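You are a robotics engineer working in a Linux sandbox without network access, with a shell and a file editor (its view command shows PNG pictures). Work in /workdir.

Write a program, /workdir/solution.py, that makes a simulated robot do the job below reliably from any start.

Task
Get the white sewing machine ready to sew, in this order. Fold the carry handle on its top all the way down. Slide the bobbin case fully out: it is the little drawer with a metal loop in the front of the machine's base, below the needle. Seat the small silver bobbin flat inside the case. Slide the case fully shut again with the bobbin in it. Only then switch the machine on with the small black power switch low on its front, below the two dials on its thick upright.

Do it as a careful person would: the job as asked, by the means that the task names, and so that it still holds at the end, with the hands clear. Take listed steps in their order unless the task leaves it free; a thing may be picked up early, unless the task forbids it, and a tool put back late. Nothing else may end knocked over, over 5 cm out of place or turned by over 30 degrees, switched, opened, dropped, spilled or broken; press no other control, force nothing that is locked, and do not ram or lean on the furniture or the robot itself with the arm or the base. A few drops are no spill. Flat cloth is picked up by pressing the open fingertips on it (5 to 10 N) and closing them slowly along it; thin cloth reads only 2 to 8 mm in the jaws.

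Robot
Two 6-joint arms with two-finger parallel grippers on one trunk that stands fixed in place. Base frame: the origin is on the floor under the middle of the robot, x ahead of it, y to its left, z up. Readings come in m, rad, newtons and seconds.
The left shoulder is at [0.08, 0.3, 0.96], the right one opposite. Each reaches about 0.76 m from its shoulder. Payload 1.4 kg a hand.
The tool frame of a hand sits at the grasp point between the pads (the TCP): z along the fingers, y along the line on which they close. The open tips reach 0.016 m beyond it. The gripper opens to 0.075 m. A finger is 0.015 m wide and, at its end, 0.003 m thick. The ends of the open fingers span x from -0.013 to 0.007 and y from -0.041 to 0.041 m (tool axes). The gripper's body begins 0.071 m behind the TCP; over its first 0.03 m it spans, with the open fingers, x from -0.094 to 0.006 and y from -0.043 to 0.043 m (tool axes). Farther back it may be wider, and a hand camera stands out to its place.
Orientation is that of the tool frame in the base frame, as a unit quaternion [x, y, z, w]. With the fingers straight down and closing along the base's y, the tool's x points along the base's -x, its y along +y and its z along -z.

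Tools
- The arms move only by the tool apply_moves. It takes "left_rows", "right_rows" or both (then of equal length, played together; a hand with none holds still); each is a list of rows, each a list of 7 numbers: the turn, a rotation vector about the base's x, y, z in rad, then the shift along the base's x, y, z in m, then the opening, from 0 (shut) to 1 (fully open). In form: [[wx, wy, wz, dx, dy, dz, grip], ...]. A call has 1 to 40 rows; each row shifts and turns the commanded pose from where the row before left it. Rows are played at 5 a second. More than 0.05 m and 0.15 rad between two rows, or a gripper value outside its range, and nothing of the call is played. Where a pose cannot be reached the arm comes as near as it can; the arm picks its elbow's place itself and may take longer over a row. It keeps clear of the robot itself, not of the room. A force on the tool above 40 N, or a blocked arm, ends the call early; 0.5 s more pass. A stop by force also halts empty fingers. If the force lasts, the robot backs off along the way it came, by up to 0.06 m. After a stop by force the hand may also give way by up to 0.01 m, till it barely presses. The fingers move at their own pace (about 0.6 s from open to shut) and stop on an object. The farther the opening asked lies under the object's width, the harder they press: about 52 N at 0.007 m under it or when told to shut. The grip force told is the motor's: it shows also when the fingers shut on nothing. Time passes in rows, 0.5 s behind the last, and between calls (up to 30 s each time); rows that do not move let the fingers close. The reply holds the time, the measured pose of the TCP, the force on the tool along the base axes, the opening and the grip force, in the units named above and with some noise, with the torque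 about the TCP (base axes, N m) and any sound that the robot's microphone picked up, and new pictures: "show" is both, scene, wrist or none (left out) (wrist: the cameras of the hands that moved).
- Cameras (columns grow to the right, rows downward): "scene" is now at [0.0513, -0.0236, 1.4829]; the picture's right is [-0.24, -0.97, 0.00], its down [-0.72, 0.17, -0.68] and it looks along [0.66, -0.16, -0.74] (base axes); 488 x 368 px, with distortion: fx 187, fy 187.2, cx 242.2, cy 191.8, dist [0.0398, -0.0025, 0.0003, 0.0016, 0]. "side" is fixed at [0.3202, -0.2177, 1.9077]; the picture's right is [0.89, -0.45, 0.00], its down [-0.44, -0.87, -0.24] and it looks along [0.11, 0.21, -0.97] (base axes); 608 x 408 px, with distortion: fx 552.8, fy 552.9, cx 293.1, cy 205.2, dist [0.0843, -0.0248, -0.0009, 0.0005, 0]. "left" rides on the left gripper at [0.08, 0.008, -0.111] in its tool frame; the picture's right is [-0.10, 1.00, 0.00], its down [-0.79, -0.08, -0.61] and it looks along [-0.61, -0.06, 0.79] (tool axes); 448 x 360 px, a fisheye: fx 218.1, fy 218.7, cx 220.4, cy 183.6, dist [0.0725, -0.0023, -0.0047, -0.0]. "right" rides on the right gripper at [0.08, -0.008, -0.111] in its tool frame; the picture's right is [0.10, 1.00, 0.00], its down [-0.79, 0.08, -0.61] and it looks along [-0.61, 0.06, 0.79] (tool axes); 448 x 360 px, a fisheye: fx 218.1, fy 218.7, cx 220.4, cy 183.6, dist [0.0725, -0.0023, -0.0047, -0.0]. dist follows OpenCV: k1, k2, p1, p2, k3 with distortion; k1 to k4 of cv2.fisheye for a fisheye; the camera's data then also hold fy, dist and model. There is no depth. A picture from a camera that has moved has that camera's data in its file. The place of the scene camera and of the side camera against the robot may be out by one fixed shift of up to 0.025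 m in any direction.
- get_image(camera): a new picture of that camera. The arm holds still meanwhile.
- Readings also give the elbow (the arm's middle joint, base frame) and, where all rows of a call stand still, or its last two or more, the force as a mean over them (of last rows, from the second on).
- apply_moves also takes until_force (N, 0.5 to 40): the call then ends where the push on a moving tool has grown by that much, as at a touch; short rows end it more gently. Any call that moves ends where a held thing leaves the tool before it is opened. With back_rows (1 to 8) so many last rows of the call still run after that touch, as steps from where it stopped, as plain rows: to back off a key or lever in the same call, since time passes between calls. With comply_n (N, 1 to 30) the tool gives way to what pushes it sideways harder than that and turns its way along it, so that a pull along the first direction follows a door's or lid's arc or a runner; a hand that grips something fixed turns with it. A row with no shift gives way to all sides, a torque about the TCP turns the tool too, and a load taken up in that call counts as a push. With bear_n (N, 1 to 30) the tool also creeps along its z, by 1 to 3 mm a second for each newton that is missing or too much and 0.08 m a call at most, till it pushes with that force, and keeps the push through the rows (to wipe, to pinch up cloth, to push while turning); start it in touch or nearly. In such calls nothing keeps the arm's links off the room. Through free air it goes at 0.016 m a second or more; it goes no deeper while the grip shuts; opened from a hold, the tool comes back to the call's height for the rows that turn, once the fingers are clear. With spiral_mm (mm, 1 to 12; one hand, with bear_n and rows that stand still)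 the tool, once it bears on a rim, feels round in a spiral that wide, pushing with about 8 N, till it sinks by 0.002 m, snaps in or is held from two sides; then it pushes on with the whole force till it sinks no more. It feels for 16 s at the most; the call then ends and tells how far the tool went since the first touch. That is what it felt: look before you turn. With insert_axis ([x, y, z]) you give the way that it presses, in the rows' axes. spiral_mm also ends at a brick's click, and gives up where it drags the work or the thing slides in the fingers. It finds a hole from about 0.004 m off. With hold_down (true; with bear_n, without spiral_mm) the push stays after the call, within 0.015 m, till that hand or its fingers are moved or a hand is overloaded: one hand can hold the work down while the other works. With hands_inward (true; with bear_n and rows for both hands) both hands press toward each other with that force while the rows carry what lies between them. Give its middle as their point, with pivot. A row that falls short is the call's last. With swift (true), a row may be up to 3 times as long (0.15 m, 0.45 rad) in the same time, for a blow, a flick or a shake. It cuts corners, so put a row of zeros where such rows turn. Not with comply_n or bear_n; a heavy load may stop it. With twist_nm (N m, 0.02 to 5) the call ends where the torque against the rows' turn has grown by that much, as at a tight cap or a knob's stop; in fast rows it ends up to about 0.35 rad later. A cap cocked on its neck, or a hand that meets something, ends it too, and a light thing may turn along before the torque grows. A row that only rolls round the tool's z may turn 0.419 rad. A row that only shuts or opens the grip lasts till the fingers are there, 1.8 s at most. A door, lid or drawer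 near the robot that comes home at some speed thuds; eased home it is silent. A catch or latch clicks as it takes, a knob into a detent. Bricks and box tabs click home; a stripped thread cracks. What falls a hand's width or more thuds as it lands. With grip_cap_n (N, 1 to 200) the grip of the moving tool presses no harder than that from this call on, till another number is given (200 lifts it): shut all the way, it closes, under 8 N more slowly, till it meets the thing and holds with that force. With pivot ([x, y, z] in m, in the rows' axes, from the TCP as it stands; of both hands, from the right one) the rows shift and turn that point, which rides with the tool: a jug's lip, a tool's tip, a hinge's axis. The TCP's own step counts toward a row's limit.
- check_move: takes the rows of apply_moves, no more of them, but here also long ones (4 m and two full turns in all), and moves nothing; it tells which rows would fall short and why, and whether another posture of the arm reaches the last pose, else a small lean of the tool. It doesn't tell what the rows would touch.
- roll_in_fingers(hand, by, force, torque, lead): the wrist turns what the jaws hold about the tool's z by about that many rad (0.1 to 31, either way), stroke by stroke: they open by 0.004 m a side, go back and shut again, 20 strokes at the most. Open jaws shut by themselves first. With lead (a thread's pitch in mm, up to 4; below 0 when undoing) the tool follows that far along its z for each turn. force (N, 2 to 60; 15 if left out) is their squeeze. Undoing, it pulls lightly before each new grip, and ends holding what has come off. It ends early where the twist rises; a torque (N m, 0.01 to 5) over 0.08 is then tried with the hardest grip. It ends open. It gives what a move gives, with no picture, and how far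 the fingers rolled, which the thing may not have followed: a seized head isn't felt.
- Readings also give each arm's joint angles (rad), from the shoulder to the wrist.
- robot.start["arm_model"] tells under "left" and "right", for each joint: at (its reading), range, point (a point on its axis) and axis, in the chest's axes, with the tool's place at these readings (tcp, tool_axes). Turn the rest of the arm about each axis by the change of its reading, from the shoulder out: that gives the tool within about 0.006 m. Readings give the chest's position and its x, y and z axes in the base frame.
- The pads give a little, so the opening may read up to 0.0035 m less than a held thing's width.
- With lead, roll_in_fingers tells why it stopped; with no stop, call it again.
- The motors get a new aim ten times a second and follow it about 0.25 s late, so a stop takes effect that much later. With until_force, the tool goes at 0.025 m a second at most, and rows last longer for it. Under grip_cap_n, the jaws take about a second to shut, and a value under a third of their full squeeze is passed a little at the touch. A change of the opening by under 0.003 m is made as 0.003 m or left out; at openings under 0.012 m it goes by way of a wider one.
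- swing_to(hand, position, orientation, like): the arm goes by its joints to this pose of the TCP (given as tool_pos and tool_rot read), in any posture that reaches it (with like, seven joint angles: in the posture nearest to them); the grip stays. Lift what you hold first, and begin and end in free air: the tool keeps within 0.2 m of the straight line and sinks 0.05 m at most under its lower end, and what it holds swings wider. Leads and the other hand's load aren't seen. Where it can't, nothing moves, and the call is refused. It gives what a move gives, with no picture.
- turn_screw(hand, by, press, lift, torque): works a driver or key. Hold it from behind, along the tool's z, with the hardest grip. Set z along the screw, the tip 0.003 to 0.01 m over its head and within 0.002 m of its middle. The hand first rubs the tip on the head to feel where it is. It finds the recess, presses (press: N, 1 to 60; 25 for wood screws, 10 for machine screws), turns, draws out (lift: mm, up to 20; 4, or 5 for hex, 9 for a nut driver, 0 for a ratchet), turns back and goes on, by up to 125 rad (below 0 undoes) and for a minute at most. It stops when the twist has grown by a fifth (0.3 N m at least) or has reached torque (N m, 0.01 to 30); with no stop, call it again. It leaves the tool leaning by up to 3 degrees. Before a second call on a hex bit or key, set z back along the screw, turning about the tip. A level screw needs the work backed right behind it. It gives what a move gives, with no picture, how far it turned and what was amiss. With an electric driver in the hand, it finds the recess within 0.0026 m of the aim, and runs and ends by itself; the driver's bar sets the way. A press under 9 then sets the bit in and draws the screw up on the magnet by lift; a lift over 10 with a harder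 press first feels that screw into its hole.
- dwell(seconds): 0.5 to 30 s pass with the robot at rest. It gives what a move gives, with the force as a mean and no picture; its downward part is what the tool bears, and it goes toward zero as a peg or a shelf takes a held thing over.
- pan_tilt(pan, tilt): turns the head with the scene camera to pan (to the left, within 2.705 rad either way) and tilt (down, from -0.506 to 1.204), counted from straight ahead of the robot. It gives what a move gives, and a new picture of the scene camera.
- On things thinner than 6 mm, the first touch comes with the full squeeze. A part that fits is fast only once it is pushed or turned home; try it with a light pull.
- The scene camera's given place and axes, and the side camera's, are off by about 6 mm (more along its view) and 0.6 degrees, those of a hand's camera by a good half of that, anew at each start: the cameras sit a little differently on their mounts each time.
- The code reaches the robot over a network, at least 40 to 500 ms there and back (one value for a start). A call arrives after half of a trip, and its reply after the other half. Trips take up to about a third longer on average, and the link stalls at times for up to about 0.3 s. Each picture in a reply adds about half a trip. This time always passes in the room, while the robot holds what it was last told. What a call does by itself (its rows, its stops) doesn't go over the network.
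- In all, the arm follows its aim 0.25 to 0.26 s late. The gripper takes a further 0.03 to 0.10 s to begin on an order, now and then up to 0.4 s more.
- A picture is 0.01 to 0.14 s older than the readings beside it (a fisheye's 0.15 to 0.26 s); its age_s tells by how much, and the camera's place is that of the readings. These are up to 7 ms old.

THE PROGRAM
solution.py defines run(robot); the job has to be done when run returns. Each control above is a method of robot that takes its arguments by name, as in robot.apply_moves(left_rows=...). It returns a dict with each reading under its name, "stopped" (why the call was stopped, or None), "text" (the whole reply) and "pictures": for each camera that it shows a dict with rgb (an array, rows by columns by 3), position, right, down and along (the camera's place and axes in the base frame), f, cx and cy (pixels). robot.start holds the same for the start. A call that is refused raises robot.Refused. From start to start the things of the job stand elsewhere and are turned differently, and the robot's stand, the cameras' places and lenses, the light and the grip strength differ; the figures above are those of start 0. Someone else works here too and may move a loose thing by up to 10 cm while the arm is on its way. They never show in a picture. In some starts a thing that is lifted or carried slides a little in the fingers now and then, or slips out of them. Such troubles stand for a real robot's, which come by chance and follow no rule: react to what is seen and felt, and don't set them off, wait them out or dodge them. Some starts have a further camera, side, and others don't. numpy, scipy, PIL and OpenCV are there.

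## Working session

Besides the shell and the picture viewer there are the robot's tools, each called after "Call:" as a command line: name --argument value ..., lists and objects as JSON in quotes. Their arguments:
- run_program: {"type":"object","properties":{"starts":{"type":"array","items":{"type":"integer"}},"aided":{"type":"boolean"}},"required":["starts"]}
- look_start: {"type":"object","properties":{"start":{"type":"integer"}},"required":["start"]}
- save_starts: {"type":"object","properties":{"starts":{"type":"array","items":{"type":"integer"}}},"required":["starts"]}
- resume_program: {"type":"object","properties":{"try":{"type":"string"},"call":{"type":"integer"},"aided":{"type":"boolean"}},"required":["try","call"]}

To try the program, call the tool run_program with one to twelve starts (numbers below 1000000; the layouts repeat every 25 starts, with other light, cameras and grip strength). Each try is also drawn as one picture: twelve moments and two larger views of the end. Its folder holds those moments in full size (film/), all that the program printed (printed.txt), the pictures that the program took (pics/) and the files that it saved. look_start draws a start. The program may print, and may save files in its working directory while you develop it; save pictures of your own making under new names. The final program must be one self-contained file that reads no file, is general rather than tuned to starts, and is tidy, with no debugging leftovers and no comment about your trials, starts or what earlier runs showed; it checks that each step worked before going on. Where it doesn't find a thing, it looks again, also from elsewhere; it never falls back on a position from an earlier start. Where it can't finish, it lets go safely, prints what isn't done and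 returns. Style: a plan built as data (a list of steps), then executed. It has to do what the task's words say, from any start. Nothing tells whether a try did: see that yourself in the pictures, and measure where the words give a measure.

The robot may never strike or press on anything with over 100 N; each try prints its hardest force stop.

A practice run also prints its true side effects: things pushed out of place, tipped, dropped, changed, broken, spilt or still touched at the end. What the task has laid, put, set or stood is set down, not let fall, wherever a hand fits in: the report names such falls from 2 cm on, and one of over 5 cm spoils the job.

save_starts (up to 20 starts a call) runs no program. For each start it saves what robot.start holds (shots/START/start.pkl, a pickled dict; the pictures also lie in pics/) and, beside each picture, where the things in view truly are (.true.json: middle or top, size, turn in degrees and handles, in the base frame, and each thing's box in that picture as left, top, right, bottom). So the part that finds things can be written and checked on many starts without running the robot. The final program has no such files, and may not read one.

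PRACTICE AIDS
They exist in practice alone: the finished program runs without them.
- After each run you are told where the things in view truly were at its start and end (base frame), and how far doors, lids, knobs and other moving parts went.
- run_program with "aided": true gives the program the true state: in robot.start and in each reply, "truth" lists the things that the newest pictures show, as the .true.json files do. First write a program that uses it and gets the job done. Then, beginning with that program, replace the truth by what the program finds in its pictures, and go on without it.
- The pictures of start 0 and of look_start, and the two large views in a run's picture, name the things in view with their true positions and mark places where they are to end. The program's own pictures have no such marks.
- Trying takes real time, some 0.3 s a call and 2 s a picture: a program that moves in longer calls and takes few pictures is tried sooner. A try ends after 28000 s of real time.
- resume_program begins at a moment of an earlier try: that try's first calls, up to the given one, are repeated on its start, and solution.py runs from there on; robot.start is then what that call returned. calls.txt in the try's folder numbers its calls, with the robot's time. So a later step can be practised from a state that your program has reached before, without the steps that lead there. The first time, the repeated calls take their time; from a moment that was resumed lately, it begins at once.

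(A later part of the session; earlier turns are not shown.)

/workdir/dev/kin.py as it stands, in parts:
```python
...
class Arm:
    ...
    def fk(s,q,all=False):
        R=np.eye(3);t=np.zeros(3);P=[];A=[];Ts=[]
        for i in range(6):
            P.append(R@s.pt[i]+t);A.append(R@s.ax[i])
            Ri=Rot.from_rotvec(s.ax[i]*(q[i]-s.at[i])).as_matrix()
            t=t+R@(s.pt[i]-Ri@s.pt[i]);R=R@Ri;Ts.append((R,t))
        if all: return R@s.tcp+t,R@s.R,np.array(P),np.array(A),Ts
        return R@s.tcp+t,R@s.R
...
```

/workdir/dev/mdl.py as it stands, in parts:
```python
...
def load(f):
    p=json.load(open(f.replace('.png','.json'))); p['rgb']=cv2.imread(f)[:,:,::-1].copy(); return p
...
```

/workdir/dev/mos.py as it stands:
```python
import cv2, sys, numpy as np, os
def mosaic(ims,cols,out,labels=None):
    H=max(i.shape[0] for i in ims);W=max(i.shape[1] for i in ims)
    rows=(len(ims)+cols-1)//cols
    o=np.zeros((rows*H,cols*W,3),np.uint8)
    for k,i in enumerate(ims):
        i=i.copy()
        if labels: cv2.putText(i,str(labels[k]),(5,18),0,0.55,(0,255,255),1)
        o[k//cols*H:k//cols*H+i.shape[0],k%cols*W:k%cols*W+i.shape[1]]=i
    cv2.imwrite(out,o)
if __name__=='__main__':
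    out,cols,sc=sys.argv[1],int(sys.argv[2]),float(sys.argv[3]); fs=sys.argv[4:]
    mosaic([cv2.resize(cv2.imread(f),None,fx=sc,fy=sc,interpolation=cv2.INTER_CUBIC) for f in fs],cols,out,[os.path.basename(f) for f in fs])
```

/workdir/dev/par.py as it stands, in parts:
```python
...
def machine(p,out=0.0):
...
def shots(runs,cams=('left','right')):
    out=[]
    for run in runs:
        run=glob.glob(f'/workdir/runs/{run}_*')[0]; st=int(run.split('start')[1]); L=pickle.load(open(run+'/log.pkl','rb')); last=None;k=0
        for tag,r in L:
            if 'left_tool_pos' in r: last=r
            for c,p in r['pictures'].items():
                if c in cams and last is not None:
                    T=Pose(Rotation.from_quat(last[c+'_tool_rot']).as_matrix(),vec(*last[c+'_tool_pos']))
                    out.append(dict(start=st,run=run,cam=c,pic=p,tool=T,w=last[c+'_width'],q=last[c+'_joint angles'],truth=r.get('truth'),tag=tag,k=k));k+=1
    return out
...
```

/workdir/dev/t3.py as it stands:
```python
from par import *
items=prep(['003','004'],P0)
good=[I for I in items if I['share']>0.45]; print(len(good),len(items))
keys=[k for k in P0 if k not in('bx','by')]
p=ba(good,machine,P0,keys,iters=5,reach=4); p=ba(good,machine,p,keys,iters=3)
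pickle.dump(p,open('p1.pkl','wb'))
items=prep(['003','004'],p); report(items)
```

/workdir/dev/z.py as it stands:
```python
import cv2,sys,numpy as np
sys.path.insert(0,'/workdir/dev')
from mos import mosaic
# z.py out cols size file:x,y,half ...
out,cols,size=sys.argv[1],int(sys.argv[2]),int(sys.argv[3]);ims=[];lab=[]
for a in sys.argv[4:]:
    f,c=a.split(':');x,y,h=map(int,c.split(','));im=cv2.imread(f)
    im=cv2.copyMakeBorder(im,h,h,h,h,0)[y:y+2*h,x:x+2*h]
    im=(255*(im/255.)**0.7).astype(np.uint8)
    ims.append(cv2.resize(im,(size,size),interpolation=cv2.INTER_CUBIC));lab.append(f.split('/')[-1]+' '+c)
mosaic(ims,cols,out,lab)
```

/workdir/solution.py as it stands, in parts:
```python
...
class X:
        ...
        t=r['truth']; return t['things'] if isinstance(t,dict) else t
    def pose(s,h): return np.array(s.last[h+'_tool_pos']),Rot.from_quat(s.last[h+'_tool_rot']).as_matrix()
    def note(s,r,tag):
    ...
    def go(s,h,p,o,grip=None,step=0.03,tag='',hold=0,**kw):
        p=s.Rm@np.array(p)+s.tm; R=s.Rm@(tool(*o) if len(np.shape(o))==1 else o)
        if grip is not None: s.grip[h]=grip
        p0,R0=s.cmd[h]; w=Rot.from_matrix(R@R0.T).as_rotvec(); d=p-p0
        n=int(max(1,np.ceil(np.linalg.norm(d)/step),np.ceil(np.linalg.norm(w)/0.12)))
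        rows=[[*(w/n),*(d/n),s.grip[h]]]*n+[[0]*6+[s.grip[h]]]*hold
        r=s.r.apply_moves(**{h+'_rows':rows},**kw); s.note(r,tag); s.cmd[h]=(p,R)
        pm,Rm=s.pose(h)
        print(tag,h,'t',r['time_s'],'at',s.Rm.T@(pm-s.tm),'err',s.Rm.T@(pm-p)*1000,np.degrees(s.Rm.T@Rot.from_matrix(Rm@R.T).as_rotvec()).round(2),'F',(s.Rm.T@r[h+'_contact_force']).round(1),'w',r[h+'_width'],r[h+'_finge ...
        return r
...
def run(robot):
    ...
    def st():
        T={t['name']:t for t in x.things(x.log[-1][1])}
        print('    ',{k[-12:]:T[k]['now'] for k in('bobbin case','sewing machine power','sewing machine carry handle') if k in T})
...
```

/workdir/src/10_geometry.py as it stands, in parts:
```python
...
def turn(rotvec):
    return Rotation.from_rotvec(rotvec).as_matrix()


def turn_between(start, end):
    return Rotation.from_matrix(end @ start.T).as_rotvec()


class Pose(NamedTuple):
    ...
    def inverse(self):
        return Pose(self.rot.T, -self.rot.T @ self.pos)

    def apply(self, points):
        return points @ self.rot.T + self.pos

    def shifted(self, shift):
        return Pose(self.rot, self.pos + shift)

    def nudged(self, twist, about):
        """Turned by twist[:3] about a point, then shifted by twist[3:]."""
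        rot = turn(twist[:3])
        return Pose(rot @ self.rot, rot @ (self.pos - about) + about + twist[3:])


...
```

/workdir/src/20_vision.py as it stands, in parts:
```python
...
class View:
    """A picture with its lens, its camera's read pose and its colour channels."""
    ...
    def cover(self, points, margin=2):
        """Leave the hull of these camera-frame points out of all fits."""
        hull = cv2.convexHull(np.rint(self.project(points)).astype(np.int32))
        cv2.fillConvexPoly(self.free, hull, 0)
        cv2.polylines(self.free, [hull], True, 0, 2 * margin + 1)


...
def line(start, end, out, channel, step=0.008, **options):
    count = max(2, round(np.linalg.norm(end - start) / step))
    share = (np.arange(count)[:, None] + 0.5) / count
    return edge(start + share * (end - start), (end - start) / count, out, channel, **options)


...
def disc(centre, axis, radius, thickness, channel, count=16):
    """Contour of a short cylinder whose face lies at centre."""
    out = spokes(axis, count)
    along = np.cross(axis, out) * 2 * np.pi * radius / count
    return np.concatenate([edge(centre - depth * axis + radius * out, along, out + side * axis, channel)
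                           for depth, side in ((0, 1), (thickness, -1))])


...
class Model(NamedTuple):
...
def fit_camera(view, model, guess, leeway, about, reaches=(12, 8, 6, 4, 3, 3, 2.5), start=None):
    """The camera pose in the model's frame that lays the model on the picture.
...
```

```bash
cd /workdir/dev; python3 - <<'E'
s=open('par.py').read()
s=s.replace("st=int(run.split('start')[1]); L=pickle.load(open(run+'/log.pkl','rb')); last=None;k=0","st=int(run.split('start')[1]); L=pickle.load(open(run+'/log.pkl','rb')); last=None;k=0\n        if run[14:17] in('003','004'): L=[('',pickle.load(open(f'/workdir/shots/{st}/start.pkl','rb')))]+L")
open('par.py','w').write(s)
E
python3 t3.py
```

```text
42 43
share 0.811
bz=69.9(0.4) bz0=0.9(0.2) br=3.6(0.7) ux0=70.4(0.5) ux1=199.4(1.1) uy=62.0(1.2) uz=278.0(0.9) ur=15.6(2.0) ax0=-184.7(1.0) ay=49.3(2.1) az0=194.3(0.5) az1=290.7(0.6) ar=17.7(3.1) hx0=-184.8(0.8) hx1=-89.9(0.8) hy=50.7(1.5) hz=150.9(0.4) hr=12.5(2.4) s0=11.4(0.3) s1=16.7(0.3) sp=-0.2(0.2) d1y=-84.3(0.7) d1r=11.0(0.2) d2y=-85.2(0.8) d2r=16.8(0.2) d3y=-68.7(0.9) d3r=10.3(0.3) dt=5.4(0.8) ky=-54.4(0.6) kr=11.0(0.2) fx=23.0(4.0) fz0=30.3(0.3) fz1=54.1(0.3) fy=-89.4(0.2)
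share 0.812
bz=69.8(0.4) bz0=0.9(0.2) br=3.5(0.7) ux0=70.4(0.5) ux1=198.5(1.2) uy=61.7(1.4) uz=277.7(1.0) ur=15.2(2.8) ax0=-186.0(1.0) ay=48.4(2.2) az0=194.2(0.5) az1=291.2(0.6) ar=19.2(3.1) hx0=-185.1(0.8) hx1=-89.7(0.8) hy=50.8(1.5) hz=150.9(0.4) hr=13.3(2.4) s0=11.3(0.3) s1=16.7(0.3) sp=-0.1(0.2) d1y=-84.4(0.7) d1r=11.0(0.2) d2y=-85.2(0.8) d2r=16.8(0.2) d3y=-68.6(0.9) d3r=10.3(0.3) dt=5.2(0.8) ky=-54.3(0.6) kr=11.0(0.2) fx=23.0(4.0) fz0=30.1(0.3) fz1=54.0(0.3) fy=-89.4(0.2)
0 l 0 0.81 at [-0.361  0.103  0.116] dp [-2.6 -0.6  1.5] dR [ 0.9 -0.   0.7] tool [-0.6 -0.6 -0.7]
0 l 1 0.97 at [-0.33   0.002  0.118] dp [-0.1  0.   1.2] dR [ 0.1  1.  -0. ] tool [-0.1  1.   0.1]
0 l 2 0.83 at [-0.33  -0.1    0.099] dp [-2.6  2.6  2.7] dR [1.  0.9 0.7] tool [-1.2  0.9 -0.4]
0 l 3 0.74 at [-0.224 -0.131  0.09 ] dp [-3.8  1.8 -0.2] dR [1.  0.2 1.1] tool [-1.4  0.  -0.4]
0 l 4 0.82 at [-0.152 -0.13   0.077] dp [-2.9  0.9 -1. ] dR [1.2 0.1 0.8] tool [-1.5 -0.3 -0.1]
0 r 0 0.88 at [ 0.063 -0.321  0.115] dp [ 1.1  1.2 -1.8] dR [-0.7  1.7 -2. ] tool [-0.7  1.7  2. ]
0 r 1 0.81 at [-0.048 -0.301  0.159] dp [ 1.  -5.7 -4.3] dR [-1.7  2.4 -1.9] tool [-0.7  1.7  3. ]
0 r 2 0.86 at [-0.136 -0.201  0.121] dp [ 5.5 -7.1 -2.9] dR [-1.9  0.9 -2. ] tool [-0.2  1.9  2.2]
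0 r 3 0.88 at [-0.133 -0.149  0.086] dp [ 7.  -7.6 -4.4] dR [-2.3  1.  -1.9] tool [0.1 2.3 2.1]
0 r 4 0.81 at [-0.133 -0.125  0.065] dp [ 6.9 -7.5 -5.4] dR [-2.5  0.8 -2.2] tool [0.6 2.6 2.3]
0 r 5 0.83 at [-0.049 -0.199  0.138] dp [ 1.7 -5.  -7.5] dR [-2.   2.5 -1.3] tool [-0.4  2.   2.8]
0 r 6 0.84 at [ 0.098 -0.179  0.122] dp [ 0.5 -4.  -7.6] dR [-1.3  3.  -1.5] tool [-0.1  2.   3. ]
0 r 7 0.76 at [ 0.133 -0.133  0.101] dp [ 2.7 -3.7 -8.4] dR [-1.5  3.1 -0.8] tool [-0.2  2.7  2.3]
0 r 8 0.85 at [ 0.003 -0.198  0.2  ] dp [ 2.  -4.4 -7.6] dR [-1.6  3.1 -1.4] tool [-0.3  1.7  3.4]
0 r 9 0.77 at [-0.001 -0.182  0.329] dp [ 1.8 -5.9 -7.5] dR [-1.4  2.9 -1.5] tool [-0.4  1.4  3.2]
0 r 10 0.74 at [ 0.001 -0.135  0.379] dp [ 2.7 -4.7 -8.1] dR [-1.9  2.9 -1.4] tool [-0.   1.9  3.1]
0 r 11 0.71 at [-0.051 -0.296  0.201] dp [-1.3 -4.3 -5.4] dR [-1.4  2.4 -1.7] tool [-0.7  1.4  2.8]
1 l 0 0.85 at [-0.364  0.1    0.12 ] dp [-3.6  1.6  3.3] dR [ 3.4 -1.5 -0.1] tool [-1.3 -3.4  0. ]
1 l 1 0.85 at [-0.33  -0.101  0.099] dp [ 0.6 -5.1  5.4] dR [ 2.3 -2.9  0.4] tool [-2.3 -2.9  0.4]
1 l 2 0.78 at [-0.201 -0.14   0.093] dp [ 2.3 -8.3  3.1] dR [ 2.1 -3.   0.6] tool [-1.7 -3.3  0. ]
1 l 3 0.79 at [-0.144 -0.129  0.082] dp [  2.2 -10.1   2.9] dR [ 2.3 -2.9  0.3] tool [-1.5 -3.4  0.4]
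1 l 4 0.78 at [-0.136 -0.17   0.113] dp [ 2.4 -9.1  0.8] dR [ 2.2 -3.   0.6] tool [-2.2 -3.   0.2]
1 l 5 0.70 at [-0.144 -0.17   0.101] dp [ 1.2 -8.6 -1.1] dR [ 2.8 -3.3 -0.2] tool [ 2.6 -3.3  1.1]
1 r 0 0.86 at [ 0.065 -0.323  0.115] dp [ 2.  -0.3 -1.6] dR [ 1.6  2.5 -0.7] tool [-2.9  0.6  0.7]
1 r 1 0.85 at [-0.134 -0.2    0.119] dp [ 4.7 -9.1 -3.9] dR [-1.4  1.8  0.9] tool [-2.   1.4  0.3]
1 r 2 0.80 at [-0.132 -0.133  0.062] dp [ 5.1 -9.8 -5.2] dR [-1.6  1.2  0.3] tool [-1.1  1.6  0.5]
1 r 3 0.76 at [-0.134 -0.112  0.047] dp [ 6.8 -9.  -6.2] dR [-1.5  1.5  1. ] tool [-1.8  1.5  0.1]
1 r 4 0.81 at [-0.146 -0.125  0.041] dp [  1.3 -11.8  -6.8] dR [ 0.6  0.4 -2.1] tool [ 0.9 -0.7  1.9]
1 r 5 0.79 at [-0.146 -0.133  0.038] dp [ 1.1 -8.7 -6.2] dR [-1.2  1.1 -0.6] tool [-0.5  1.1  1.2]
1 r 6 0.82 at [-0.146 -0.143  0.038] dp [  0.9 -10.1  -4.7] dR [-2.   1.1 -0.7] tool [-0.4  1.9  1.3]
1 r 7 0.82 at [-0.145 -0.155  0.038] dp [ 0.9 -7.3 -3.2] dR [-3.2  1.3 -0. ] tool [-1.   3.2  0.9]
1 r 8 0.81 at [-0.145 -0.17   0.039] dp [-2.  -5.  -2.7] dR [-3.6  1.  -1.2] tool [-0.1  3.5  1.7]
1 r 9 0.85 at [-0.144 -0.18   0.04 ] dp [-2.9 -5.1 -1.9] dR [-3.8  0.9 -1.3] tool [0.1 3.7 1.7]
1 r 10 0.85 at [-0.144 -0.19   0.04 ] dp [-2.  -7.2 -5. ] dR [-1.6  1.  -0.9] tool [-0.2  1.6  1.3]
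1 r 11 0.88 at [-0.145 -0.208  0.083] dp [ 2.5 -9.1 -2.8] dR [-1.3  1.6  0.8] tool [-1.8  1.3  0.2]
1 r 12 0.84 at [-0.142 -0.186  0.09 ] dp [ 4.3 -8.4 -1.8] dR [-0.7  2.  -0.6] tool [-1.9  0.7  0.9]
1 r 13 0.81 at [-0.142 -0.143  0.07 ] dp [ 5.8 -9.3 -4.6] dR [-1.2  1.8  0.6] tool [-1.8  1.3  0.3]
1 r 14 0.78 at [-0.142 -0.216  0.13 ] dp [ 2.6 -4.   0.1] dR [-1.2  1.9 -1. ] tool [-1.9  1.2  1. ]
1 r 15 0.82 at [-0.109 -0.214  0.096] dp [ 2.5 -7.9 -1.5] dR [-1.   2.1  0.1] tool [-2.2  0.   0.7]
1 r 16 0.81 at [-0.141 -0.273  0.108] dp [ 1.9 -8.2 -3.5] dR [-1.3  1.6  0.8] tool [-1.7  1.3  0.5]
1 r 17 0.76 at [-0.141 -0.273  0.107] dp [ 2.5 -9.1 -2.5] dR [-1.4  1.7  0.9] tool [-1.8  1.4  0.4]
1 r 18 0.78 at [-0.141 -0.273  0.107] dp [ 2.4 -8.7 -3.1] dR [-1.3  1.7  0.9] tool [-1.8  1.3  0.5]
1 r 19 0.78 at [-0.139 -0.273  0.107] dp [ 2.8 -8.7 -3.7] dR [-1.3  1.5  0.7] tool [-1.6  1.3  0.5]
```

```bash
cd /workdir; cat > src/25_things.py <<'E'

# ---------------------------------------------------------------- the things
# Shapes of the machine in its own frame: the origin is on the table under its
# middle, x runs from the needle toward the upright, y to its back, z up.

BODY = [(vec(-0.200, -0.085, 0.001), vec(0.200, 0.085, 0.070), 0.004),   # base
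        (vec(0.070, -0.064, 0.066), vec(0.200, 0.064, 0.279), 0.016),    # upright
        (vec(-0.185, -0.050, 0.194), vec(0.090, 0.050, 0.292), 0.018),   # arm
        (vec(-0.185, -0.050, 0.150), vec(-0.090, 0.050, 0.215), 0.013)]  # head
BODY_SOLIDS = np.array([[low + 0.3 * r, high - 0.3 * r] for low, high, r in BODY])
DIALS = [(vec(0.135, -0.0845, 0.150), 0.011), (vec(0.135, -0.085, 0.225), 0.017),
         (vec(-0.060, -0.069, 0.250), 0.0103)]
START_KEY = vec(-0.150, -0.0545, 0.185)
STRIPE = (0.0113, 0.0167)

CASE_X = -0.135
CASE_TRAVEL = 0.052
CASE_FRONT = (vec(CASE_X - 0.023, -0.0894, 0.030), vec(CASE_X + 0.023, -0.0864, 0.054))
LOOP = vec(CASE_X, -0.1096, 0.043)

FULL_OPENING = 0.075


def body_edges():
    parts = [box(low, high, rounding, WARM, step=0.008, weight=0.5) for low, high, rounding in BODY]
    for z, out in zip(STRIPE, (-Z, Z)):
        parts.append(line(vec(-0.192, -0.085, z), vec(0.192, -0.085, z), out, RED, 0.006, face=-Y))
        parts.append(line(vec(-0.200, -0.078, z), vec(-0.200, 0.078, z), out, RED, 0.006, face=-X))
    parts += [disc(centre, -Y, radius, 0.005, BRIGHT) for centre, radius in DIALS]
    parts.append(disc(START_KEY, -Y, 0.011, 0.003, RED))
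    return np.concatenate(parts)


def case_edges(out):
    return box(*(corner - out * Y for corner in CASE_FRONT), 0.0, UNTEAL, step=0.003)


BODY_EDGES = body_edges()


def machine_model(case_out=None):
    """The machine, with its bobbin case where that is known."""
    if case_out is None:
        return Model(BODY_EDGES, BODY_SOLIDS)
    return Model(np.concatenate([BODY_EDGES, case_edges(case_out)]), BODY_SOLIDS)


# A finger as its camera sees it, in the tool frame: (x, z) of the pad's far
# edge and (thickness, z) of the flank that faces the camera.
PAD_EDGE = [(0.004, 0.0154), (-0.003, 0.0155), (-0.0063, 0.0143), (-0.011, 0.0088),
            (-0.0182, 0.0006), (-0.0256, -0.0112)]
FLANK = [(0.0028, 0.012), (0.0046, 0.002), (0.0065, -0.009), (0.0077, -0.0135),
         (0.0135, -0.027), (0.0197, -0.042)]
FINGER_HULLS = [
    [(0.006, 0, 0.016), (-0.006, 0, 0.016), (0.006, 0.003, 0.016), (0.006, 0.008, -0.014),
     (0.006, 0, -0.014), (-0.028, 0, -0.014), (-0.028, 0.008, -0.014)],
    [(0.006, 0.008, -0.014), (0.006, 0, -0.014), (-0.028, 0, -0.014), (0.008, 0.025, -0.055),
     (0.008, 0, -0.055), (-0.07, 0, -0.075), (0.008, 0.022, -0.075), (0.008, 0, -0.075)]]
PALM = np.array(list(itertools.product((0.008, -0.09), (-0.045, 0, 0.045), (-0.068, -0.12, -0.2))))


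def finger_model(opening):
    parts = []
    for side in (-1, 1):
        pad = [vec(x, side * opening / 2, z) for x, z in PAD_EDGE]
        flank = [vec(0.006, side * (opening / 2 + thickness), z) for thickness, z in FLANK]
        for corners, out in ((pad, -side * Y), (flank, side * Y)):
            parts += [line(a, b, out, RED, 0.003, face=X) for a, b in zip(corners, corners[1:])]
        tip = [vec(0.005, side * (opening / 2 + y), 0.0159) for y in (0.0008, 0.0022)]
        parts.append(line(*tip, Z, RED, face=X, weight=6))
    return Model(np.concatenate(parts))


def hand_hulls(opening):
    """Convex pieces of the gripper in the tool frame."""
    return [PALM] + [(np.array(hull) + opening / 2 * Y) * (1, side, 1)
                     for hull in FINGER_HULLS for side in (-1, 1)]

E
cat > src/30_hand.py <<'E'

# ---------------------------------------------------------------- the robot

class Failed(Exception):
    """A step could not be done."""


def spread_starts(turns, shifts):
    """Twists from which to start a fit: none, and both ways along each axis."""
    steps = np.diag([turns] * 3 + [shifts] * 3)
    steps = steps[steps.any(1)]
    return np.concatenate([np.zeros((1, 6)), steps, -steps])


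def best_fit(fits):
    return max(fits, key=lambda fit: fit.support)


class Hand:
    """One arm. Poses are those of the TCP in the machine's frame, as its camera
    has shown them to be; the readings only carry them from look to look."""

    def __init__(self, cell, name):
        self.cell, self.robot, self.name = cell, cell.robot, name
        self.command = self.reading()
        self.grip = min(self.opening() / FULL_OPENING, 1.0)
        self.mount = self.reading().inverse() @ View(self.robot.start["pictures"][name]).pose
        self.turn_error, self.shift_error = np.eye(3), np.zeros(3)

    def reading(self):
        state = self.cell.state
        return Pose(Rotation.from_quat(state[self.name + "_tool_rot"]).as_matrix(),
                    vec(*state[self.name + "_tool_pos"]))

    def opening(self):
        return self.cell.state[self.name + "_width"]

    def force(self):
        return self.cell.machine.rot.T @ vec(*self.cell.state[self.name + "_contact_force"])

    def true_pose(self, reading):
        read = self.cell.machine.inverse() @ reading
        return Pose(self.turn_error @ read.rot, read.pos + self.shift_error)

    def read_pose(self, pose):
        return self.cell.machine @ Pose(self.turn_error.T @ pose.rot, pose.pos - self.shift_error)

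    def pose(self):
        return self.true_pose(self.reading())

    def aimed(self):
        return self.true_pose(self.command)

    # -- moving

    def rows(self, poses, speed):
        rows, last = [], self.command
        for pose in map(self.read_pose, poses):
            step = np.r_[turn_between(last.rot, pose.rot), pose.pos - last.pos]
            count = int(max(1, np.ceil(np.linalg.norm(step[3:]) * 5 / speed),
                            np.ceil(np.linalg.norm(step[:3]) / 0.12)))
            rows += [step / count] * count
            last = pose
        return rows

    def play(self, rows, **options):
        """Plays the rows; returns why they were stopped, or None."""
        for first in range(0, len(rows), 40):
            part = np.array(rows[first:first + 40])
            listed = [[*map(float, row), float(self.grip)] for row in part]
            self.cell.state = self.robot.apply_moves(**{self.name + "_rows": listed}, **options)
            if self.cell.state["stopped"]:
                self.command = self.reading()
                return self.cell.state["stopped"]
            for row in part:
                self.command = Pose(turn(row[:3]) @ self.command.rot, self.command.pos + row[3:])
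        return None

    def move(self, *poses, speed=0.15, rest=0, **options):
        return self.play(self.rows(poses, speed) + [np.zeros(6)] * rest, **options)

    def shift(self, shift, **options):
        return self.move(self.aimed().shifted(shift), **options)

    def set_opening(self, width, **options):
        self.grip = float(np.clip(width / FULL_OPENING, 0, 1))
        return self.play([np.zeros(6)] * 2, **options)

    # -- looking

    def picture(self):
        return View(self.robot.get_image(camera=self.name)["pictures"][self.name])

    def fit_mount(self):
        """Finds how the camera sits on the hand, from the open fingers' outline."""
        view, model = self.picture(), finger_model(self.opening())
        fit = best_fit(fit_camera(view, model, self.mount, [0.004] * 3 + [0.003] * 3, self.mount.pos, start=start)
                       for start in spread_starts(0, 0.004))
        if fit.share > 0.6:
            self.mount = fit.camera
        return fit

    def look(self, case_out=None, leeway=(0.02, 0.004)):
        """Takes a picture and corrects the hand's pose by the machine in it."""
        view = self.picture()
        for hull in hand_hulls(self.opening()):
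            view.cover(self.mount.inverse().apply(hull))
        tool, model = self.pose(), machine_model(case_out)
        fit = best_fit(fit_camera(view, model, tool @ self.mount, np.repeat(leeway, 3), tool.pos, start=start)
                       for start in spread_starts(*leeway))
        if fit.share > 0.5 and fit.support > 25:
            seen, read = fit.camera @ self.mount.inverse(), self.cell.machine.inverse() @ self.reading()
            self.turn_error, self.shift_error = seen.rot @ read.rot.T, seen.pos - read.pos
        return view, fit


class Cell:
    def __init__(self, robot):
        self.robot, self.state = robot, robot.start
        self.machine = None
        self.left, self.right = Hand(self, "left"), Hand(self, "right")

E
cat > dev/dbg.py <<'E'

import pickle
np.set_printoptions(precision=4,suppress=True,linewidth=170)
LOG=[]
class Rec:
    def __init__(s,r): s.r=r; s.start=r.start; s.Refused=r.Refused; LOG.append(('start',r.start))
    def __getattr__(s,n):
        f=getattr(s.r,n)
        def g(**k):
            r=f(**k); LOG.append(((n,k),r)); return r
        return g
def truth(name=None):
    for _,r in LOG[::-1]:
        T={t['name']:t for t in r.get('truth',[])}
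        if name in T: return T[name]
def aided_cell(robot):
    c=Cell(Rec(robot)); m=truth('sewing machine'); c.machine=Pose(turn(np.radians(m['yaw'])*Z),vec(*m['centre'][:2],0.77)); return c
def show(h,tag='',target=None):
    p=h.pose(); a=h.aimed() if target is None else target
    print(f"{tag:10s}{h.name[0]} t{h.cell.state['time_s']} at",(p.pos*1000).round(1),'miss',((p.pos-a.pos)*1000).round(1),np.degrees(turn_between(a.rot,p.rot)).round(1),'F',h.force().round(1),'w',h.opening(),(h.cell.state['stopped'] or '')[:70])
def lk(h,*a,**k):
    p=h.pose(); v,f=h.look(*a,**k); q=h.pose()
    print(f'   look {len(LOG)} {f.share:.2f} {f.support:.0f} d',((q.pos-p.pos)*1000).round(1),np.degrees(turn_between(p.rot,q.rot)).round(1),'now',(q.pos*1000).round(1),'case',truth('bobbin case') and truth('bobbin case')['now']); return v,f
def save(): pickle.dump(LOG,open('log.pkl','wb'))
E
cat > dev/x1.py <<'E'
def run(robot):
    c=aided_cell(robot); L,R=c.left,c.right
    try:
        print(L.fit_mount().share)
        R.move(Pose(aim(90,40),vec(-0.08,-0.30,0.14))); print(R.fit_mount().share); lk(R,0.0,(0.05,0.008))
        rot=aim(0,22,lean=15)
        L.move(Pose(aim(0,15),vec(-0.3,-0.1,0.13)),Pose(rot,vec(-0.2,-0.14,0.1))); lk(L,0.0,(0.05,0.008))
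        L.set_opening(0.02)
        for tgt in (Pose(rot,LOOP+vec(-0.005,-0.005,0.04)),Pose(rot,LOOP+vec(-0.002,-0.006,0.025))):
            L.move(tgt); show(L,'go',tgt); lk(L,0.0)
            for i in range(4):
                p=L.pose(); L.move(L.aimed().nudged(np.r_[turn_between(p.rot,tgt.rot),tgt.pos-p.pos],L.aimed().pos)); show(L,'corr',tgt); lk(L,0.0)
        tgt=Pose(rot,LOOP-rot@vec(0,0,0.005))
        L.shift(tgt.pos-L.pose().pos,speed=0.03); show(L,'down',tgt); lk(L,0.0)
        L.shift(tgt.pos-L.pose().pos,speed=0.03); show(L,'down',tgt); lk(L,0.0)
        L.set_opening(0); show(L,'shut'); lk(L); R.picture()
        for i in range(7):
            L.shift(-0.01*Y,speed=0.03,rest=2); show(L,'pull'); lk(L)
        L.move(L.pose(),speed=0.03,rest=2); show(L,'relax')
        L.set_opening(0.02); show(L,'open'); L.shift(-0.035*rot[:,2]); lk(L)
        L.set_opening(0.04)
        for p,o in [([-0.15,-0.115,0.085],aim(10,20)),([-0.135,-0.12,0.09],aim(0,0,lean=15)),([-0.2,-0.12,0.12],aim(0,10))]:
            L.move(Pose(o,vec(*p))); lk(L)
        L.move(Pose(aim(0,15),vec(-0.33,-0.1,0.13)))
        for p,o in [([-0.135,-0.17,0.09],(90,10)),([-0.135,-0.135,0.08],(90,30)),([-0.135,-0.2,0.13],(90,0)),([-0.1,-0.19,0.1],(115,20))]:
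            R.move(Pose(aim(*o),vec(*p))); lk(R)
    finally: save()
E
cat > dev/mk.sh <<'E'
#!/bin/bash
cd /workdir; cat src/[1-8]*.py dev/dbg.py dev/$1.py > solution.py; python3 -m py_compile solution.py
E
chmod +x dev/mk.sh; dev/mk.sh x1; python3 -c "
import sys; sys.path.insert(0,'dev')
from mdl import *
print(aim(0,22,lean=15))"
```

```text
[[-0.9272  0.      0.3746]
 [ 0.097   0.9659  0.24  ]
 [-0.3618  0.2588 -0.8956]]
```

Call:
run_program --starts '[2]' --aided true

```text
start 2: the program ran to its end; ended at 70 s after 68 calls; force stops 0; side effects: sewing machine carry handle was not taken as far as it goes; picture: runs/005_start2/film.png
truly, at the start (base frame, m): sewing machine carry handle middle [0.583, -0.018, 1.095], turned to 0.0 degrees (shut 0.0, open 85.0); bobbin case middle [0.436, 0.019, 0.806], slid to 0.0 (shut 0.0, open 0.052); bobbin middle [0.218, 0.233, 0.776], turned 162.0 degrees; sewing machine bobbin case top [0.445, 0.028, 0.803], turned -45.0 degrees; sewing machine power middle [0.639, -0.188, 0.865], slid to 0.0 (shut 0.0, open 0.01); sewing machine length dial middle [0.621, -0.178, 0.92], turned to 100.0 degrees (shut 0.0, open 150.0); sewing machine start key middle [0.437, 0.041, 0.955], slid to -0.0 (shut 0.0, open 0.003); presser foot lever middle [0.504, 0.053, 0.898], slid to 0.0 (shut 0.0, open 0.012); sewing machine stitch dial middle [0.62, -0.179, 0.995], turned to 0.0 degrees (shut 0.0, open 110.0); sewing machine reverse key middle [0.462, 0.016, 0.955], slid to -0.0 (shut 0.0, open 0.003); sewing machine tension dial middle [0.493, -0.03, 1.02], turned to 50.0 degrees (shut 0.0, open 100.0); sewing machine middle [0.58, -0.028, 0.916], turned -45.0 degrees; sewing machine plug middle [0.749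, -0.296, 0.88], turned -135.0 degrees; sewing machine handwheel middle [0.733, -0.181, 0.995], turned to 0.0 degrees (shut 0.0, open 360.0); sewing machine cord middle [0.76, -0.232, 0.789]; thread spool middle [0.682, -0.081, 1.09], turned 135.0 degrees
truly, at the end (base frame, m): sewing machine carry handle middle [0.584, -0.018, 1.095], turned to 0.0 degrees (shut 0.0, open 85.0); bobbin case middle [0.407, -0.011, 0.806], slid to 0.0423 (shut 0.0, open 0.052); bobbin middle [0.218, 0.233, 0.776], turned 162.0 degrees; sewing machine bobbin case top [0.416, -0.002, 0.803], turned -45.0 degrees; sewing machine power middle [0.639, -0.188, 0.865], slid to 0.0 (shut 0.0, open 0.01); sewing machine reverse key middle [0.462, 0.016, 0.955], slid to -0.0 (shut 0.0, open 0.003); sewing machine start key middle [0.437, 0.041, 0.955], slid to -0.0 (shut 0.0, open 0.003); presser foot lever middle [0.505, 0.053, 0.898], slid to 0.0002 (shut 0.0, open 0.012); sewing machine tension dial middle [0.493, -0.03, 1.02], turned to 50.0 degrees (shut 0.0, open 100.0); sewing machine middle [0.58, -0.028, 0.916], turned -45.0 degrees; sewing machine length dial middle [0.621, -0.178, 0.92], turned to 100.0 degrees (shut 0.0, open 150.0); sewing machine stitch dial middle [0.62, -0.179, 0.995], turned to 0.0 degrees (shut 0.0, open 110.0); thread spool middle [0.682, -0.081, 1.09], turned 135.0 degrees; sewing machine handwheel middle [0.733, -0.181, 0.995], turned to 0.0 degrees (shut 0.0, open 360.0); sewing machine cord middle [0.76, -0.232, 0.789]; sewing machine plug middle [0.749, -0.296, 0.88], turned -135.0 degrees
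truly, parts that move: sewing machine carry handle turns from 0 (shut) to 85 (open) degrees: 0 at the start, 0 to 0 on the way, 0 at the end; bobbin case slides from 0 (shut) to 52 (open) mm: 0 at the start, 0 to 42.3 on the way, 42.3 at the end; sewing machine power slides from 0 (shut) to 10 (open) mm: 0 at the start, 0 to 0 on the way, 0 at the end; sewing machine length dial turns from 0 (shut) to 150 (open) degrees: 100 at the start, 100 to 100 on the way, 100 at the end; sewing machine start key slides from 0 (shut) to 3 (open) mm: -0 at the start, -0 to -0 on the way, -0 at the end; presser foot lever slides from 0 (shut) to 12 (open) mm: 0 at the start, 0 to 0.2 on the way, 0.2 at the end; sewing machine stitch dial turns from 0 (shut) to 110 (open) degrees: 0 at the start, 0 to 0 on the way, 0 at the end; sewing machine reverse key slides from 0 (shut) to 3 (open) mm: -0 at the start, -0 to -0 on the way, -0 at the end
51 
   look 34 0.70 133 d [-0.2  0.1  0.7] [-0.2  0.  -0.1] now [-135.1 -113.7   57.4] case 0.0007
pull      l t33.4 at [-135.  -116.6   57.2] miss [ 5.2  5.  16.2] [ 0.6 -1.5  0.4] F [-0.7 -0.   5.2] w 0.0051 
   look 37 0.71 135 d [-0.3  2.7  0.5] [-0.   0.   0.4] now [-135.3 -113.8   57.7] case 0.0007
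pull      l t35.5 at [-135.4 -115.3   57.5] miss [ 5.2 13.5 16. ] [ 1.9 -1.8  1.1] F [-3.1  1.8  4.4] w 0.0051 
   look 39 0.71 135 d [ 0.1  1.1 -0. ] [0.2 0.  0.1] now [-135.2 -114.2   57.5] case 0.0007
pull      l t37.6 at [-135.2 -117.6   57.3] miss [ 5.2 20.1 15.8] [ 3.2 -2.   1.7] F [-5.6  3.9  4.2] w 0.0051 
   look 41 0.70 135 d [-0.   0.   0.2] [ 0.1 -0.  -0. ] now [-135.3 -117.6   57.5] case 0.0035
pull      l t39.7 at [-135.3 -127.1   57.7] miss [ 5.1 20.5 16. ] [ 3.4 -2.2  1.5] F [-5.6  3.3  4.3] w 0.0051 
   look 43 0.66 129 d [ 0.3 -0.4 -0.8] [-0.  -0.1  0.1] now [-135.1 -127.6   56.9] case 0.0136
pull      l t41.8 at [-135.2 -136.3   57.1] miss [ 5.  21.8 16.2] [ 3.5 -2.2  1.6] F [-5.4  3.3  3.9] w 0.0051 
   look 45 0.61 120 d [ 0.  -0.3 -0.2] [-0.1 -0.  -0.1] now [-135.2 -136.6   56.9] case 0.0225
pull      l t43.9 at [-135.3 -146.2   56.8] miss [ 4.9 22.2 16.1] [ 3.6 -2.1  1.6] F [-5.1  3.5  3.4] w 0.0051 
   look 47 0.64 125 d [ 0.1 -0.4 -0. ] [ 0.  0. -0.] now [-135.2 -146.6   56.8] case 0.0323
pull      l t46.0 at [-135.4 -156.5   57.1] miss [ 4.6 22.3 16.4] [ 3.8 -2.1  1.7] F [-5.7  4.5  4. ] w 0.0051 
   look 49 0.66 124 d [ 0.8  0.3 -1.1] [0.  0.1 0. ] now [-134.6 -156.2   55.9] case 0.0422
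relax     l t48.7 at [-133.6 -152.9   56.6] miss [1.  3.3 0.7] [ 0.3 -0.1  0.3] F [-0.6  0.1  0.6] w 0.0051 
open      l t50.1 at [-133.9 -154.2   56.5] miss [0.7 2.  0.6] [ 0.3 -0.3  0.2] F [ 2.7 -0.6 -0.1] w 0.0201 
   look 53 0.70 161 d [-1.5 -3.3 -0.7] [-0.5  0.1 -0.3] now [-146.7 -164.7   83.7] case 0.0423
   look 56 0.70 145 d [ 0.   3.6 -0.3] [ 0.7 -0.6 -0.3] now [-151.2 -109.9   82.8] case 0.0423
   look 58 0.59 127 d [11.8 -2.1  7.1] [-1.6 -2.5 -0.6] now [-126.9 -119.7   98.6] case 0.0423
   look 60 0.00 0 d [0. 0. 0.] [0. 0. 0.] now [-199.1 -118.2  114.5] case 0.0423
   look 63 0.74 113 d [ 0.2  1.9 -4.5] [-0.4  1.8 -0.7] now [-133.4 -169.9   88.6] case 0.0423
   look 65 0.74 139 d [1.3 0.2 0.7] [ 0.1 -0.6  0.7] now [-133.  -135.5   76.6] case 0.0423
   look 67 0.76 106 d [ 0.1  0.  -2.8] [ 0.1  1.2 -0.8] now [-135.5 -200.7  129.5] case 0.0423
   look 69 0.75 144 d [-1.3  0.7  2.9] [-0.  -0.8  0.7] now [-102.6 -189.4  100.1] case 0.0423
```

```bash
cd /workdir; cat $(ls -d runs/* | tail -1)/printed.txt | cut -c1-170 | head -42
```

```text
0.9804171258769515
0.9284111714707473
   look 5 0.80 181 d [-4.9 -3.5  4.6] [ 3.3 -0.7  1.1] now [ -83.6 -303.6  144.7] case 0.0
   look 7 0.68 168 d [  4.4 -10.9   6.1] [ 2.3 -2.8 -2.5] now [-198.9 -150.1  107.2] case 0.0
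go        l t10.6 at [-141.9 -114.8   85.8] miss [-1.9 -0.2  2.8] [ 0.2 -0.7  0. ] F [-10.4   0.4  -0.7] w 0.0204 
   look 10 0.69 172 d [ 1.   0.2 -0.3] [ 0.3 -0.2 -0.1] now [-140.8 -114.6   85.5] case 0.0
corr      l t12.2 at [-138.8 -114.5   83.4] miss [1.2 0.1 0.4] [ 0.3 -0.1  0. ] F [-5.   0.4  1.1] w 0.0204 
   look 12 0.71 174 d [-0.6 -0.1 -0.5] [-0.   0.2 -0.1] now [-139.4 -114.6   82.9] case 0.0
corr      l t13.8 at [-139.2 -114.9   82.8] miss [ 0.8 -0.3 -0.2] [-0.   0.5 -0.1] F [-4.7 -0.6  0.1] w 0.0204 
   look 14 0.70 172 d [-0.1 -0.1 -0.4] [-0.  -0.2 -0. ] now [-139.3 -115.    82.4] case 0.0
corr      l t15.4 at [-139.6 -114.9   80.1] miss [ 0.4 -0.3 -2.9] [-0.2  0.  -0.1] F [ 7.5  0.  -0.2] w 0.0204 
   look 16 0.71 170 d [-0.2 -0.1 -0.6] [-0.   0.1 -0. ] now [-139.8 -115.1   79.5] case 0.0
corr      l t17.0 at [-142.3 -114.9   78.8] miss [-2.3 -0.3 -4.2] [-0.2  0.9  0.1] F [-2.1 -0.4 -1.5] w 0.0204 
   look 18 0.72 170 d [ 0.1 -0.1  0.4] [ 0.1 -0.1 -0.1] now [-142.2 -115.    79.2] case 0.0
go        l t18.5 at [-134.3 -116.4   74.9] miss [ 2.7 -0.8  6.9] [-0.1 -0.9 -0.3] F [4.5 0.3 2.1] w 0.0204 
   look 20 0.68 158 d [-0.   1.1  0.3] [-0.1 -0.2  0.2] now [-134.3 -115.3   75.3] case 0.0
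corr      l t20.2 at [-139.4 -114.4   64.4] miss [-2.4  1.2 -3.6] [-0.2  0.7  0.1] F [-1.5  0.2  1.4] w 0.0204 
   look 22 0.72 155 d [ 0.4 -0.5 -0.1] [ 0.   0.1 -0.1] now [-139.1 -114.9   64.2] case 0.0
corr      l t21.8 at [-138.3 -115.9   65.3] miss [-1.3 -0.3 -2.7] [0.2 0.5 0. ] F [1.3 0.8 0. ] w 0.0204 
   look 24 0.72 156 d [-0.5  1.9 -0.4] [-0.   0.2  0.2] now [-138.8 -114.    65. ] case 0.0
corr      l t23.3 at [-138.3 -114.    65.1] miss [-1.3  1.6 -2.9] [0.2 0.6 0.3] F [-3.   0.6 -1.8] w 0.0204 
   look 26 0.71 155 d [0.  0.  0.1] [ 0. -0. -0.] now [-138.3 -114.    65.2] case 0.0
corr      l t24.9 at [-136.6 -114.8   65.6] miss [ 0.4  0.8 -2.4] [0.  0.2 0. ] F [ 3.6  0.1 -0.6] w 0.0204 
   look 28 0.70 155 d [ 0.1 -0.1 -0.1] [ 0.1 -0.1  0.1] now [-136.5 -114.9   65.5] case 0.0
down      l t27.0 at [-131.5 -113.1   60. ] miss [ 5.3 -2.3 12.5] [ 0.1 -1.6  0. ] F [-0.6 -1.   1.8] w 0.0204 
   look 30 0.66 141 d [ 0.1 -1.8  0.2] [ 0.  -0.2 -0.1] now [-131.4 -114.9   60.2] case 0.0
down      l t28.9 at [-134.4 -112.8   53. ] miss [ 2.5 -2.   5.5] [ 0.3 -2.3 -0.5] F [ 3.  -1.9  5.4] w 0.0204 
   look 32 0.67 132 d [ 0.2 -0.5  0.7] [0.1 0.3 0. ] now [-134.1 -113.3   53.7] case -0.0
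shut      l t30.9 at [-134.9 -113.8   56.7] miss [ 5.1 -2.2 16.4] [ 0.5 -1.4  0.4] F [ 0.9 -2.1  6.3] w 0.0051 
   look 34 0.70 133 d [-0.2  0.1  0.7] [-0.2  0.  -0.1] now [-135.1 -113.7   57.4] case 0.0007
pull      l t33.4 at [-135.  -116.6   57.2] miss [ 5.2  5.  16.2] [ 0.6 -1.5  0.4] F [-0.7 -0.   5.2] w 0.0051 
   look 37 0.71 135 d [-0.3  2.7  0.5] [-0.   0.   0.4] now [-135.3 -113.8   57.7] case 0.0007
pull      l t35.5 at [-135.4 -115.3   57.5] miss [ 5.2 13.5 16. ] [ 1.9 -1.8  1.1] F [-3.1  1.8  4.4] w 0.0051 
   look 39 0.71 135 d [ 0.1  1.1 -0. ] [0.2 0.  0.1] now [-135.2 -114.2   57.5] case 0.0007
pull      l t37.6 at [-135.2 -117.6   57.3] miss [ 5.2 20.1 15.8] [ 3.2 -2.   1.7] F [-5.6  3.9  4.2] w 0.0051 
   look 41 0.70 135 d [-0.   0.   0.2] [ 0.1 -0.  -0. ] now [-135.3 -117.6   57.5] case 0.0035
pull      l t39.7 at [-135.3 -127.1   57.7] miss [ 5.1 20.5 16. ] [ 3.4 -2.2  1.5] F [-5.6  3.3  4.3] w 0.0051 
   look 43 0.66 129 d [ 0.3 -0.4 -0.8] [-0.  -0.1  0.1] now [-135.1 -127.6   56.9] case 0.0136
pull      l t41.8 at [-135.2 -136.3   57.1] miss [ 5.  21.8 16.2] [ 3.5 -2.2  1.6] F [-5.4  3.3  3.9] w 0.0051 
   look 45 0.61 120 d [ 0.  -0.3 -0.2] [-0.1 -0.  -0.1] now [-135.2 -136.6   56.9] case 0.0225
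pull      l t43.9 at [-135.3 -146.2   56.8] miss [ 4.9 22.2 16.1] [ 3.6 -2.1  1.6] F [-5.1  3.5  3.4] w 0.0051 
   look 47 0.64 125 d [ 0.1 -0.4 -0. ] [ 0.  0. -0.] now [-135.2 -146.6   56.8] case 0.0323
```

```bash
cd /workdir
cat > dev/j1.py <<'E'
from mdl import *
import kin
def trace(run,hand):
    run=glob.glob(f'/workdir/runs/{run}_*')[0]; L=pickle.load(open(run+'/log.pkl','rb')); st=L[0][1]; a=kin.Arm(hand,st)
    rd=lambda r:Pose(Rotation.from_quat(r[hand+'_tool_rot']).as_matrix(),vec(*r[hand+'_tool_pos']))
    cmd=rd(st); qp=np.array(st[hand+'_joint angles'])[a.idx]; out=[]
    for i,(tag,r) in enumerate(L[1:]):
        if tag[0]=='apply_moves' and hand+'_rows' in tag[1]:
            for row in tag[1][hand+'_rows']: cmd=Pose(turn(row[:3])@cmd.rot,cmd.pos+row[3:6])
            T=rd(r)
            if r['stopped']: cmd=T
            q=np.array(r[hand+'_joint angles'])[a.idx]; p,R,P,A,_=a.fk(q,True); J=np.r_[A.T,np.cross(A,p-P).T]
            lag=np.linalg.solve(J,np.r_[turn_between(T.rot,cmd.rot),cmd.pos-T.pos])
            out.append(dict(i=i+1,n=len(tag[1][hand+'_rows']),q=q,dq=q-qp,lag=lag,fk=p-T.pos,J=J,stop=r['stopped'],F=r[hand+'_contact_force'])); qp=q
    return out
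if __name__=='__main__':
    np.set_printoptions(formatter={'float':lambda x:f'{x:6.0f}'})
    for o in trace(sys.argv[1],sys.argv[2]): print('%3d %2d'%(o['i'],o['n']),'dq',o['dq']*1000,'lag',o['lag']*1000,'fk',o['fk']*1000,'S' if o['stop'] else '')
E
cd dev; python3 j1.py 005 left; python3 j1.py 005 right; cd ..; P=runs/005_start2/pics; ls $P | grep png | tail -14 | tr '\n' ' '
```

```text
  5 12 dq [   906    -72    215   -521    274     24] lag [     3     13    -13     -1      7      5] fk [     0     -0      0] 
  7  2 dq [     0      9     -7      0      0      0] lag [     3      5     -5     -1      7      4] fk [     0      1     -0] 
  8  3 dq [  -108    243   -302     77    -55    -49] lag [    -2     21    -25     17     -4     -2] fk [    -0     -0      0] 
 10  1 dq [    -2     24    -33     25     -3      2] lag [    -4     17    -19     14    -10     -2] fk [     0      0     -0] 
 12  1 dq [    -1      4     -9     10     -7      0] lag [    -4      7     -1     -2     -8      0] fk [    -0     -0      0] 
 14  1 dq [    -2     -2     12    -16     -2      0] lag [    -3      2     -4      6     -4      2] fk [     0     -0      0] 
 16  1 dq [     0      2      0     13      0      2] lag [    -2     -7     -3     -1      0      1] fk [    -0      0     -0] 
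 18  1 dq [     3     10      4    -46      2      0] lag [    -1     14      3     -0      2      2] fk [     0      0      0] 
 20  1 dq [    -1     25      1      7      0      2] lag [     3      9     -1     -2      6      3] fk [    -0     -0     -0] 
 22  1 dq [     3     -2     -1      0      7      1] lag [     1      2     -0     -5      3      3] fk [     0      0      0] 
 24  1 dq [     0      0      0     -1      0      0] lag [     4     -7      5    -12      0      1] fk [     0      1      0] 
 26  1 dq [     2      0      0     -7     -2      0] lag [     5    -15      8    -11      0      2] fk [    -0      0     -0] 
 28  4 dq [    -4      2     27    -60      0     -3] lag [    -0      9     16    -14     -3     -2] fk [    -0      0     -1] 
 30  3 dq [    -3     -7     42    -49     -2    -12] lag [    -5     17     25    -23     -5      1] fk [     0     -1      0] 
 32  2 dq [     3     -7      2      7     11     12] lag [    -9     25     22    -26    -16    -13] fk [     0     -0     -0] 
 35  4 dq [     7     -2      4     -1      3      9] lag [     7     27     18    -18    -11      3] fk [    -1      0     -0] 
 37  4 dq [    13      2      1     -6     30     12] lag [    17     27     11     -6    -34     11] fk [    -0     -1      0] 
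 39  4 dq [    15      3      2     -1     32     14] lag [    23     25      7      2    -57     17] fk [     0      1     -0] 
 41  4 dq [    25      2     -5      7     10     22] lag [    22     29      0      8    -61     21] fk [    -0     -0      0] 
 43  4 dq [    19      3     -7     10     10     20] lag [    25     29     -1      6    -63     23] fk [     0      0      0] 
 45  4 dq [    23      6    -11     12      9     21] lag [    25     29     -1      5    -65     23] fk [    -0     -0      0] 
 47  4 dq [    22      7    -14     16      9     21] lag [    24     29     -0      0    -70     22] fk [     0     -0      0] 
 49  7 dq [    -3      1     -1      0      9      0] lag [     5     -1      3      0     -6      3] fk [    -0     -0     -0] 
 50  2 dq [     2     -1      1     -2      0      0] lag [     2      1     -1      4     -6      0] fk [     0     -0      0] 
 51  2 dq [    17    -79     11     75      0     12] lag [     7    -10      3     11      0     12] fk [     0      0      1] 
 53  2 dq [     2      2      0      0      0      0] lag [     6     -8     -0     14      2     14] fk [     0     -0     -0] 
 54  4 dq [  -238     16    -63     91   -327     29] lag [     0     -5      2     -4     -7      7] fk [     0     -0     -0] 
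 56  4 dq [    91    574  -1056    841    180    -66] lag [     9     80   -151     75      9     -4] fk [    -0     -0     -0] 
 58  3 dq [   -89   -650   1075   -590   -220    -78] lag [     4     13    -42     52     -2     -6] fk [     0      0      0] 
 60  5 dq [  -112   -546    653   -178    -19   -109] lag [     8      9    -10     13      1     -2] fk [     1     -0      0] 
  2  9 dq [   308   -822    866   -686   -287   -365] lag [     2     -7      8     -8     -5     -3] fk [     0     -0      0] 
 61  6 dq [   354    947   -970    534    260    267] lag [     6     17    -14      4      7      9] fk [     0      0      0] 
 63  3 dq [    10   -137    310   -513      2      4] lag [     3    -11      1      2      2     -1] fk [     1     -0      0] 
 65  5 dq [     6    143   -469    837     39      6] lag [     1     12     -8      3      7      8] fk [     0     -0     -0] 
 67  5 dq [  -103   -194    403   -481   -168   -530] lag [    -7     -8      0      2    -10     -5] fk [     0      0     -0] 
044_left.png 046_left.png 048_left.png 051_left.png 053_left.png 055_left.png 060_left.png 064_left.png 066_left.png 068_left.png 072_right.png 074_right.png 077_right.png 079_right.png 
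```

```bash
cd /workdir; P=runs/005_start2/pics; ls $P | grep png | tr '\n' ' '; python3 dev/z.py dev/b.png 3 600 $P/036_left.png:224,170,60 $P/060_left.png:244,160,70 $P/064_left.png:224,160,70 $P/072_right.png:224,190,60 $P/074_right.png:224,160,60  $P/079_right.png:224,180,60
```

```text
000_left.png 000_right.png 000_scene.png 000_side.png 001_left.png 003_right.png 004_right.png 007_left.png 010_left.png 013_left.png 015_left.png 017_left.png 019_left.png 022_left.png 024_left.png 026_left.png 029_left.png 031_left.png 033_left.png 036_left.png 038_left.png 039_right.png 041_left.png 044_left.png 046_left.png 048_left.png 051_left.png 053_left.png 055_left.png 060_left.png 064_left.png 066_left.png 068_left.png 072_right.png 074_right.png 077_right.png 079_right.png 
```

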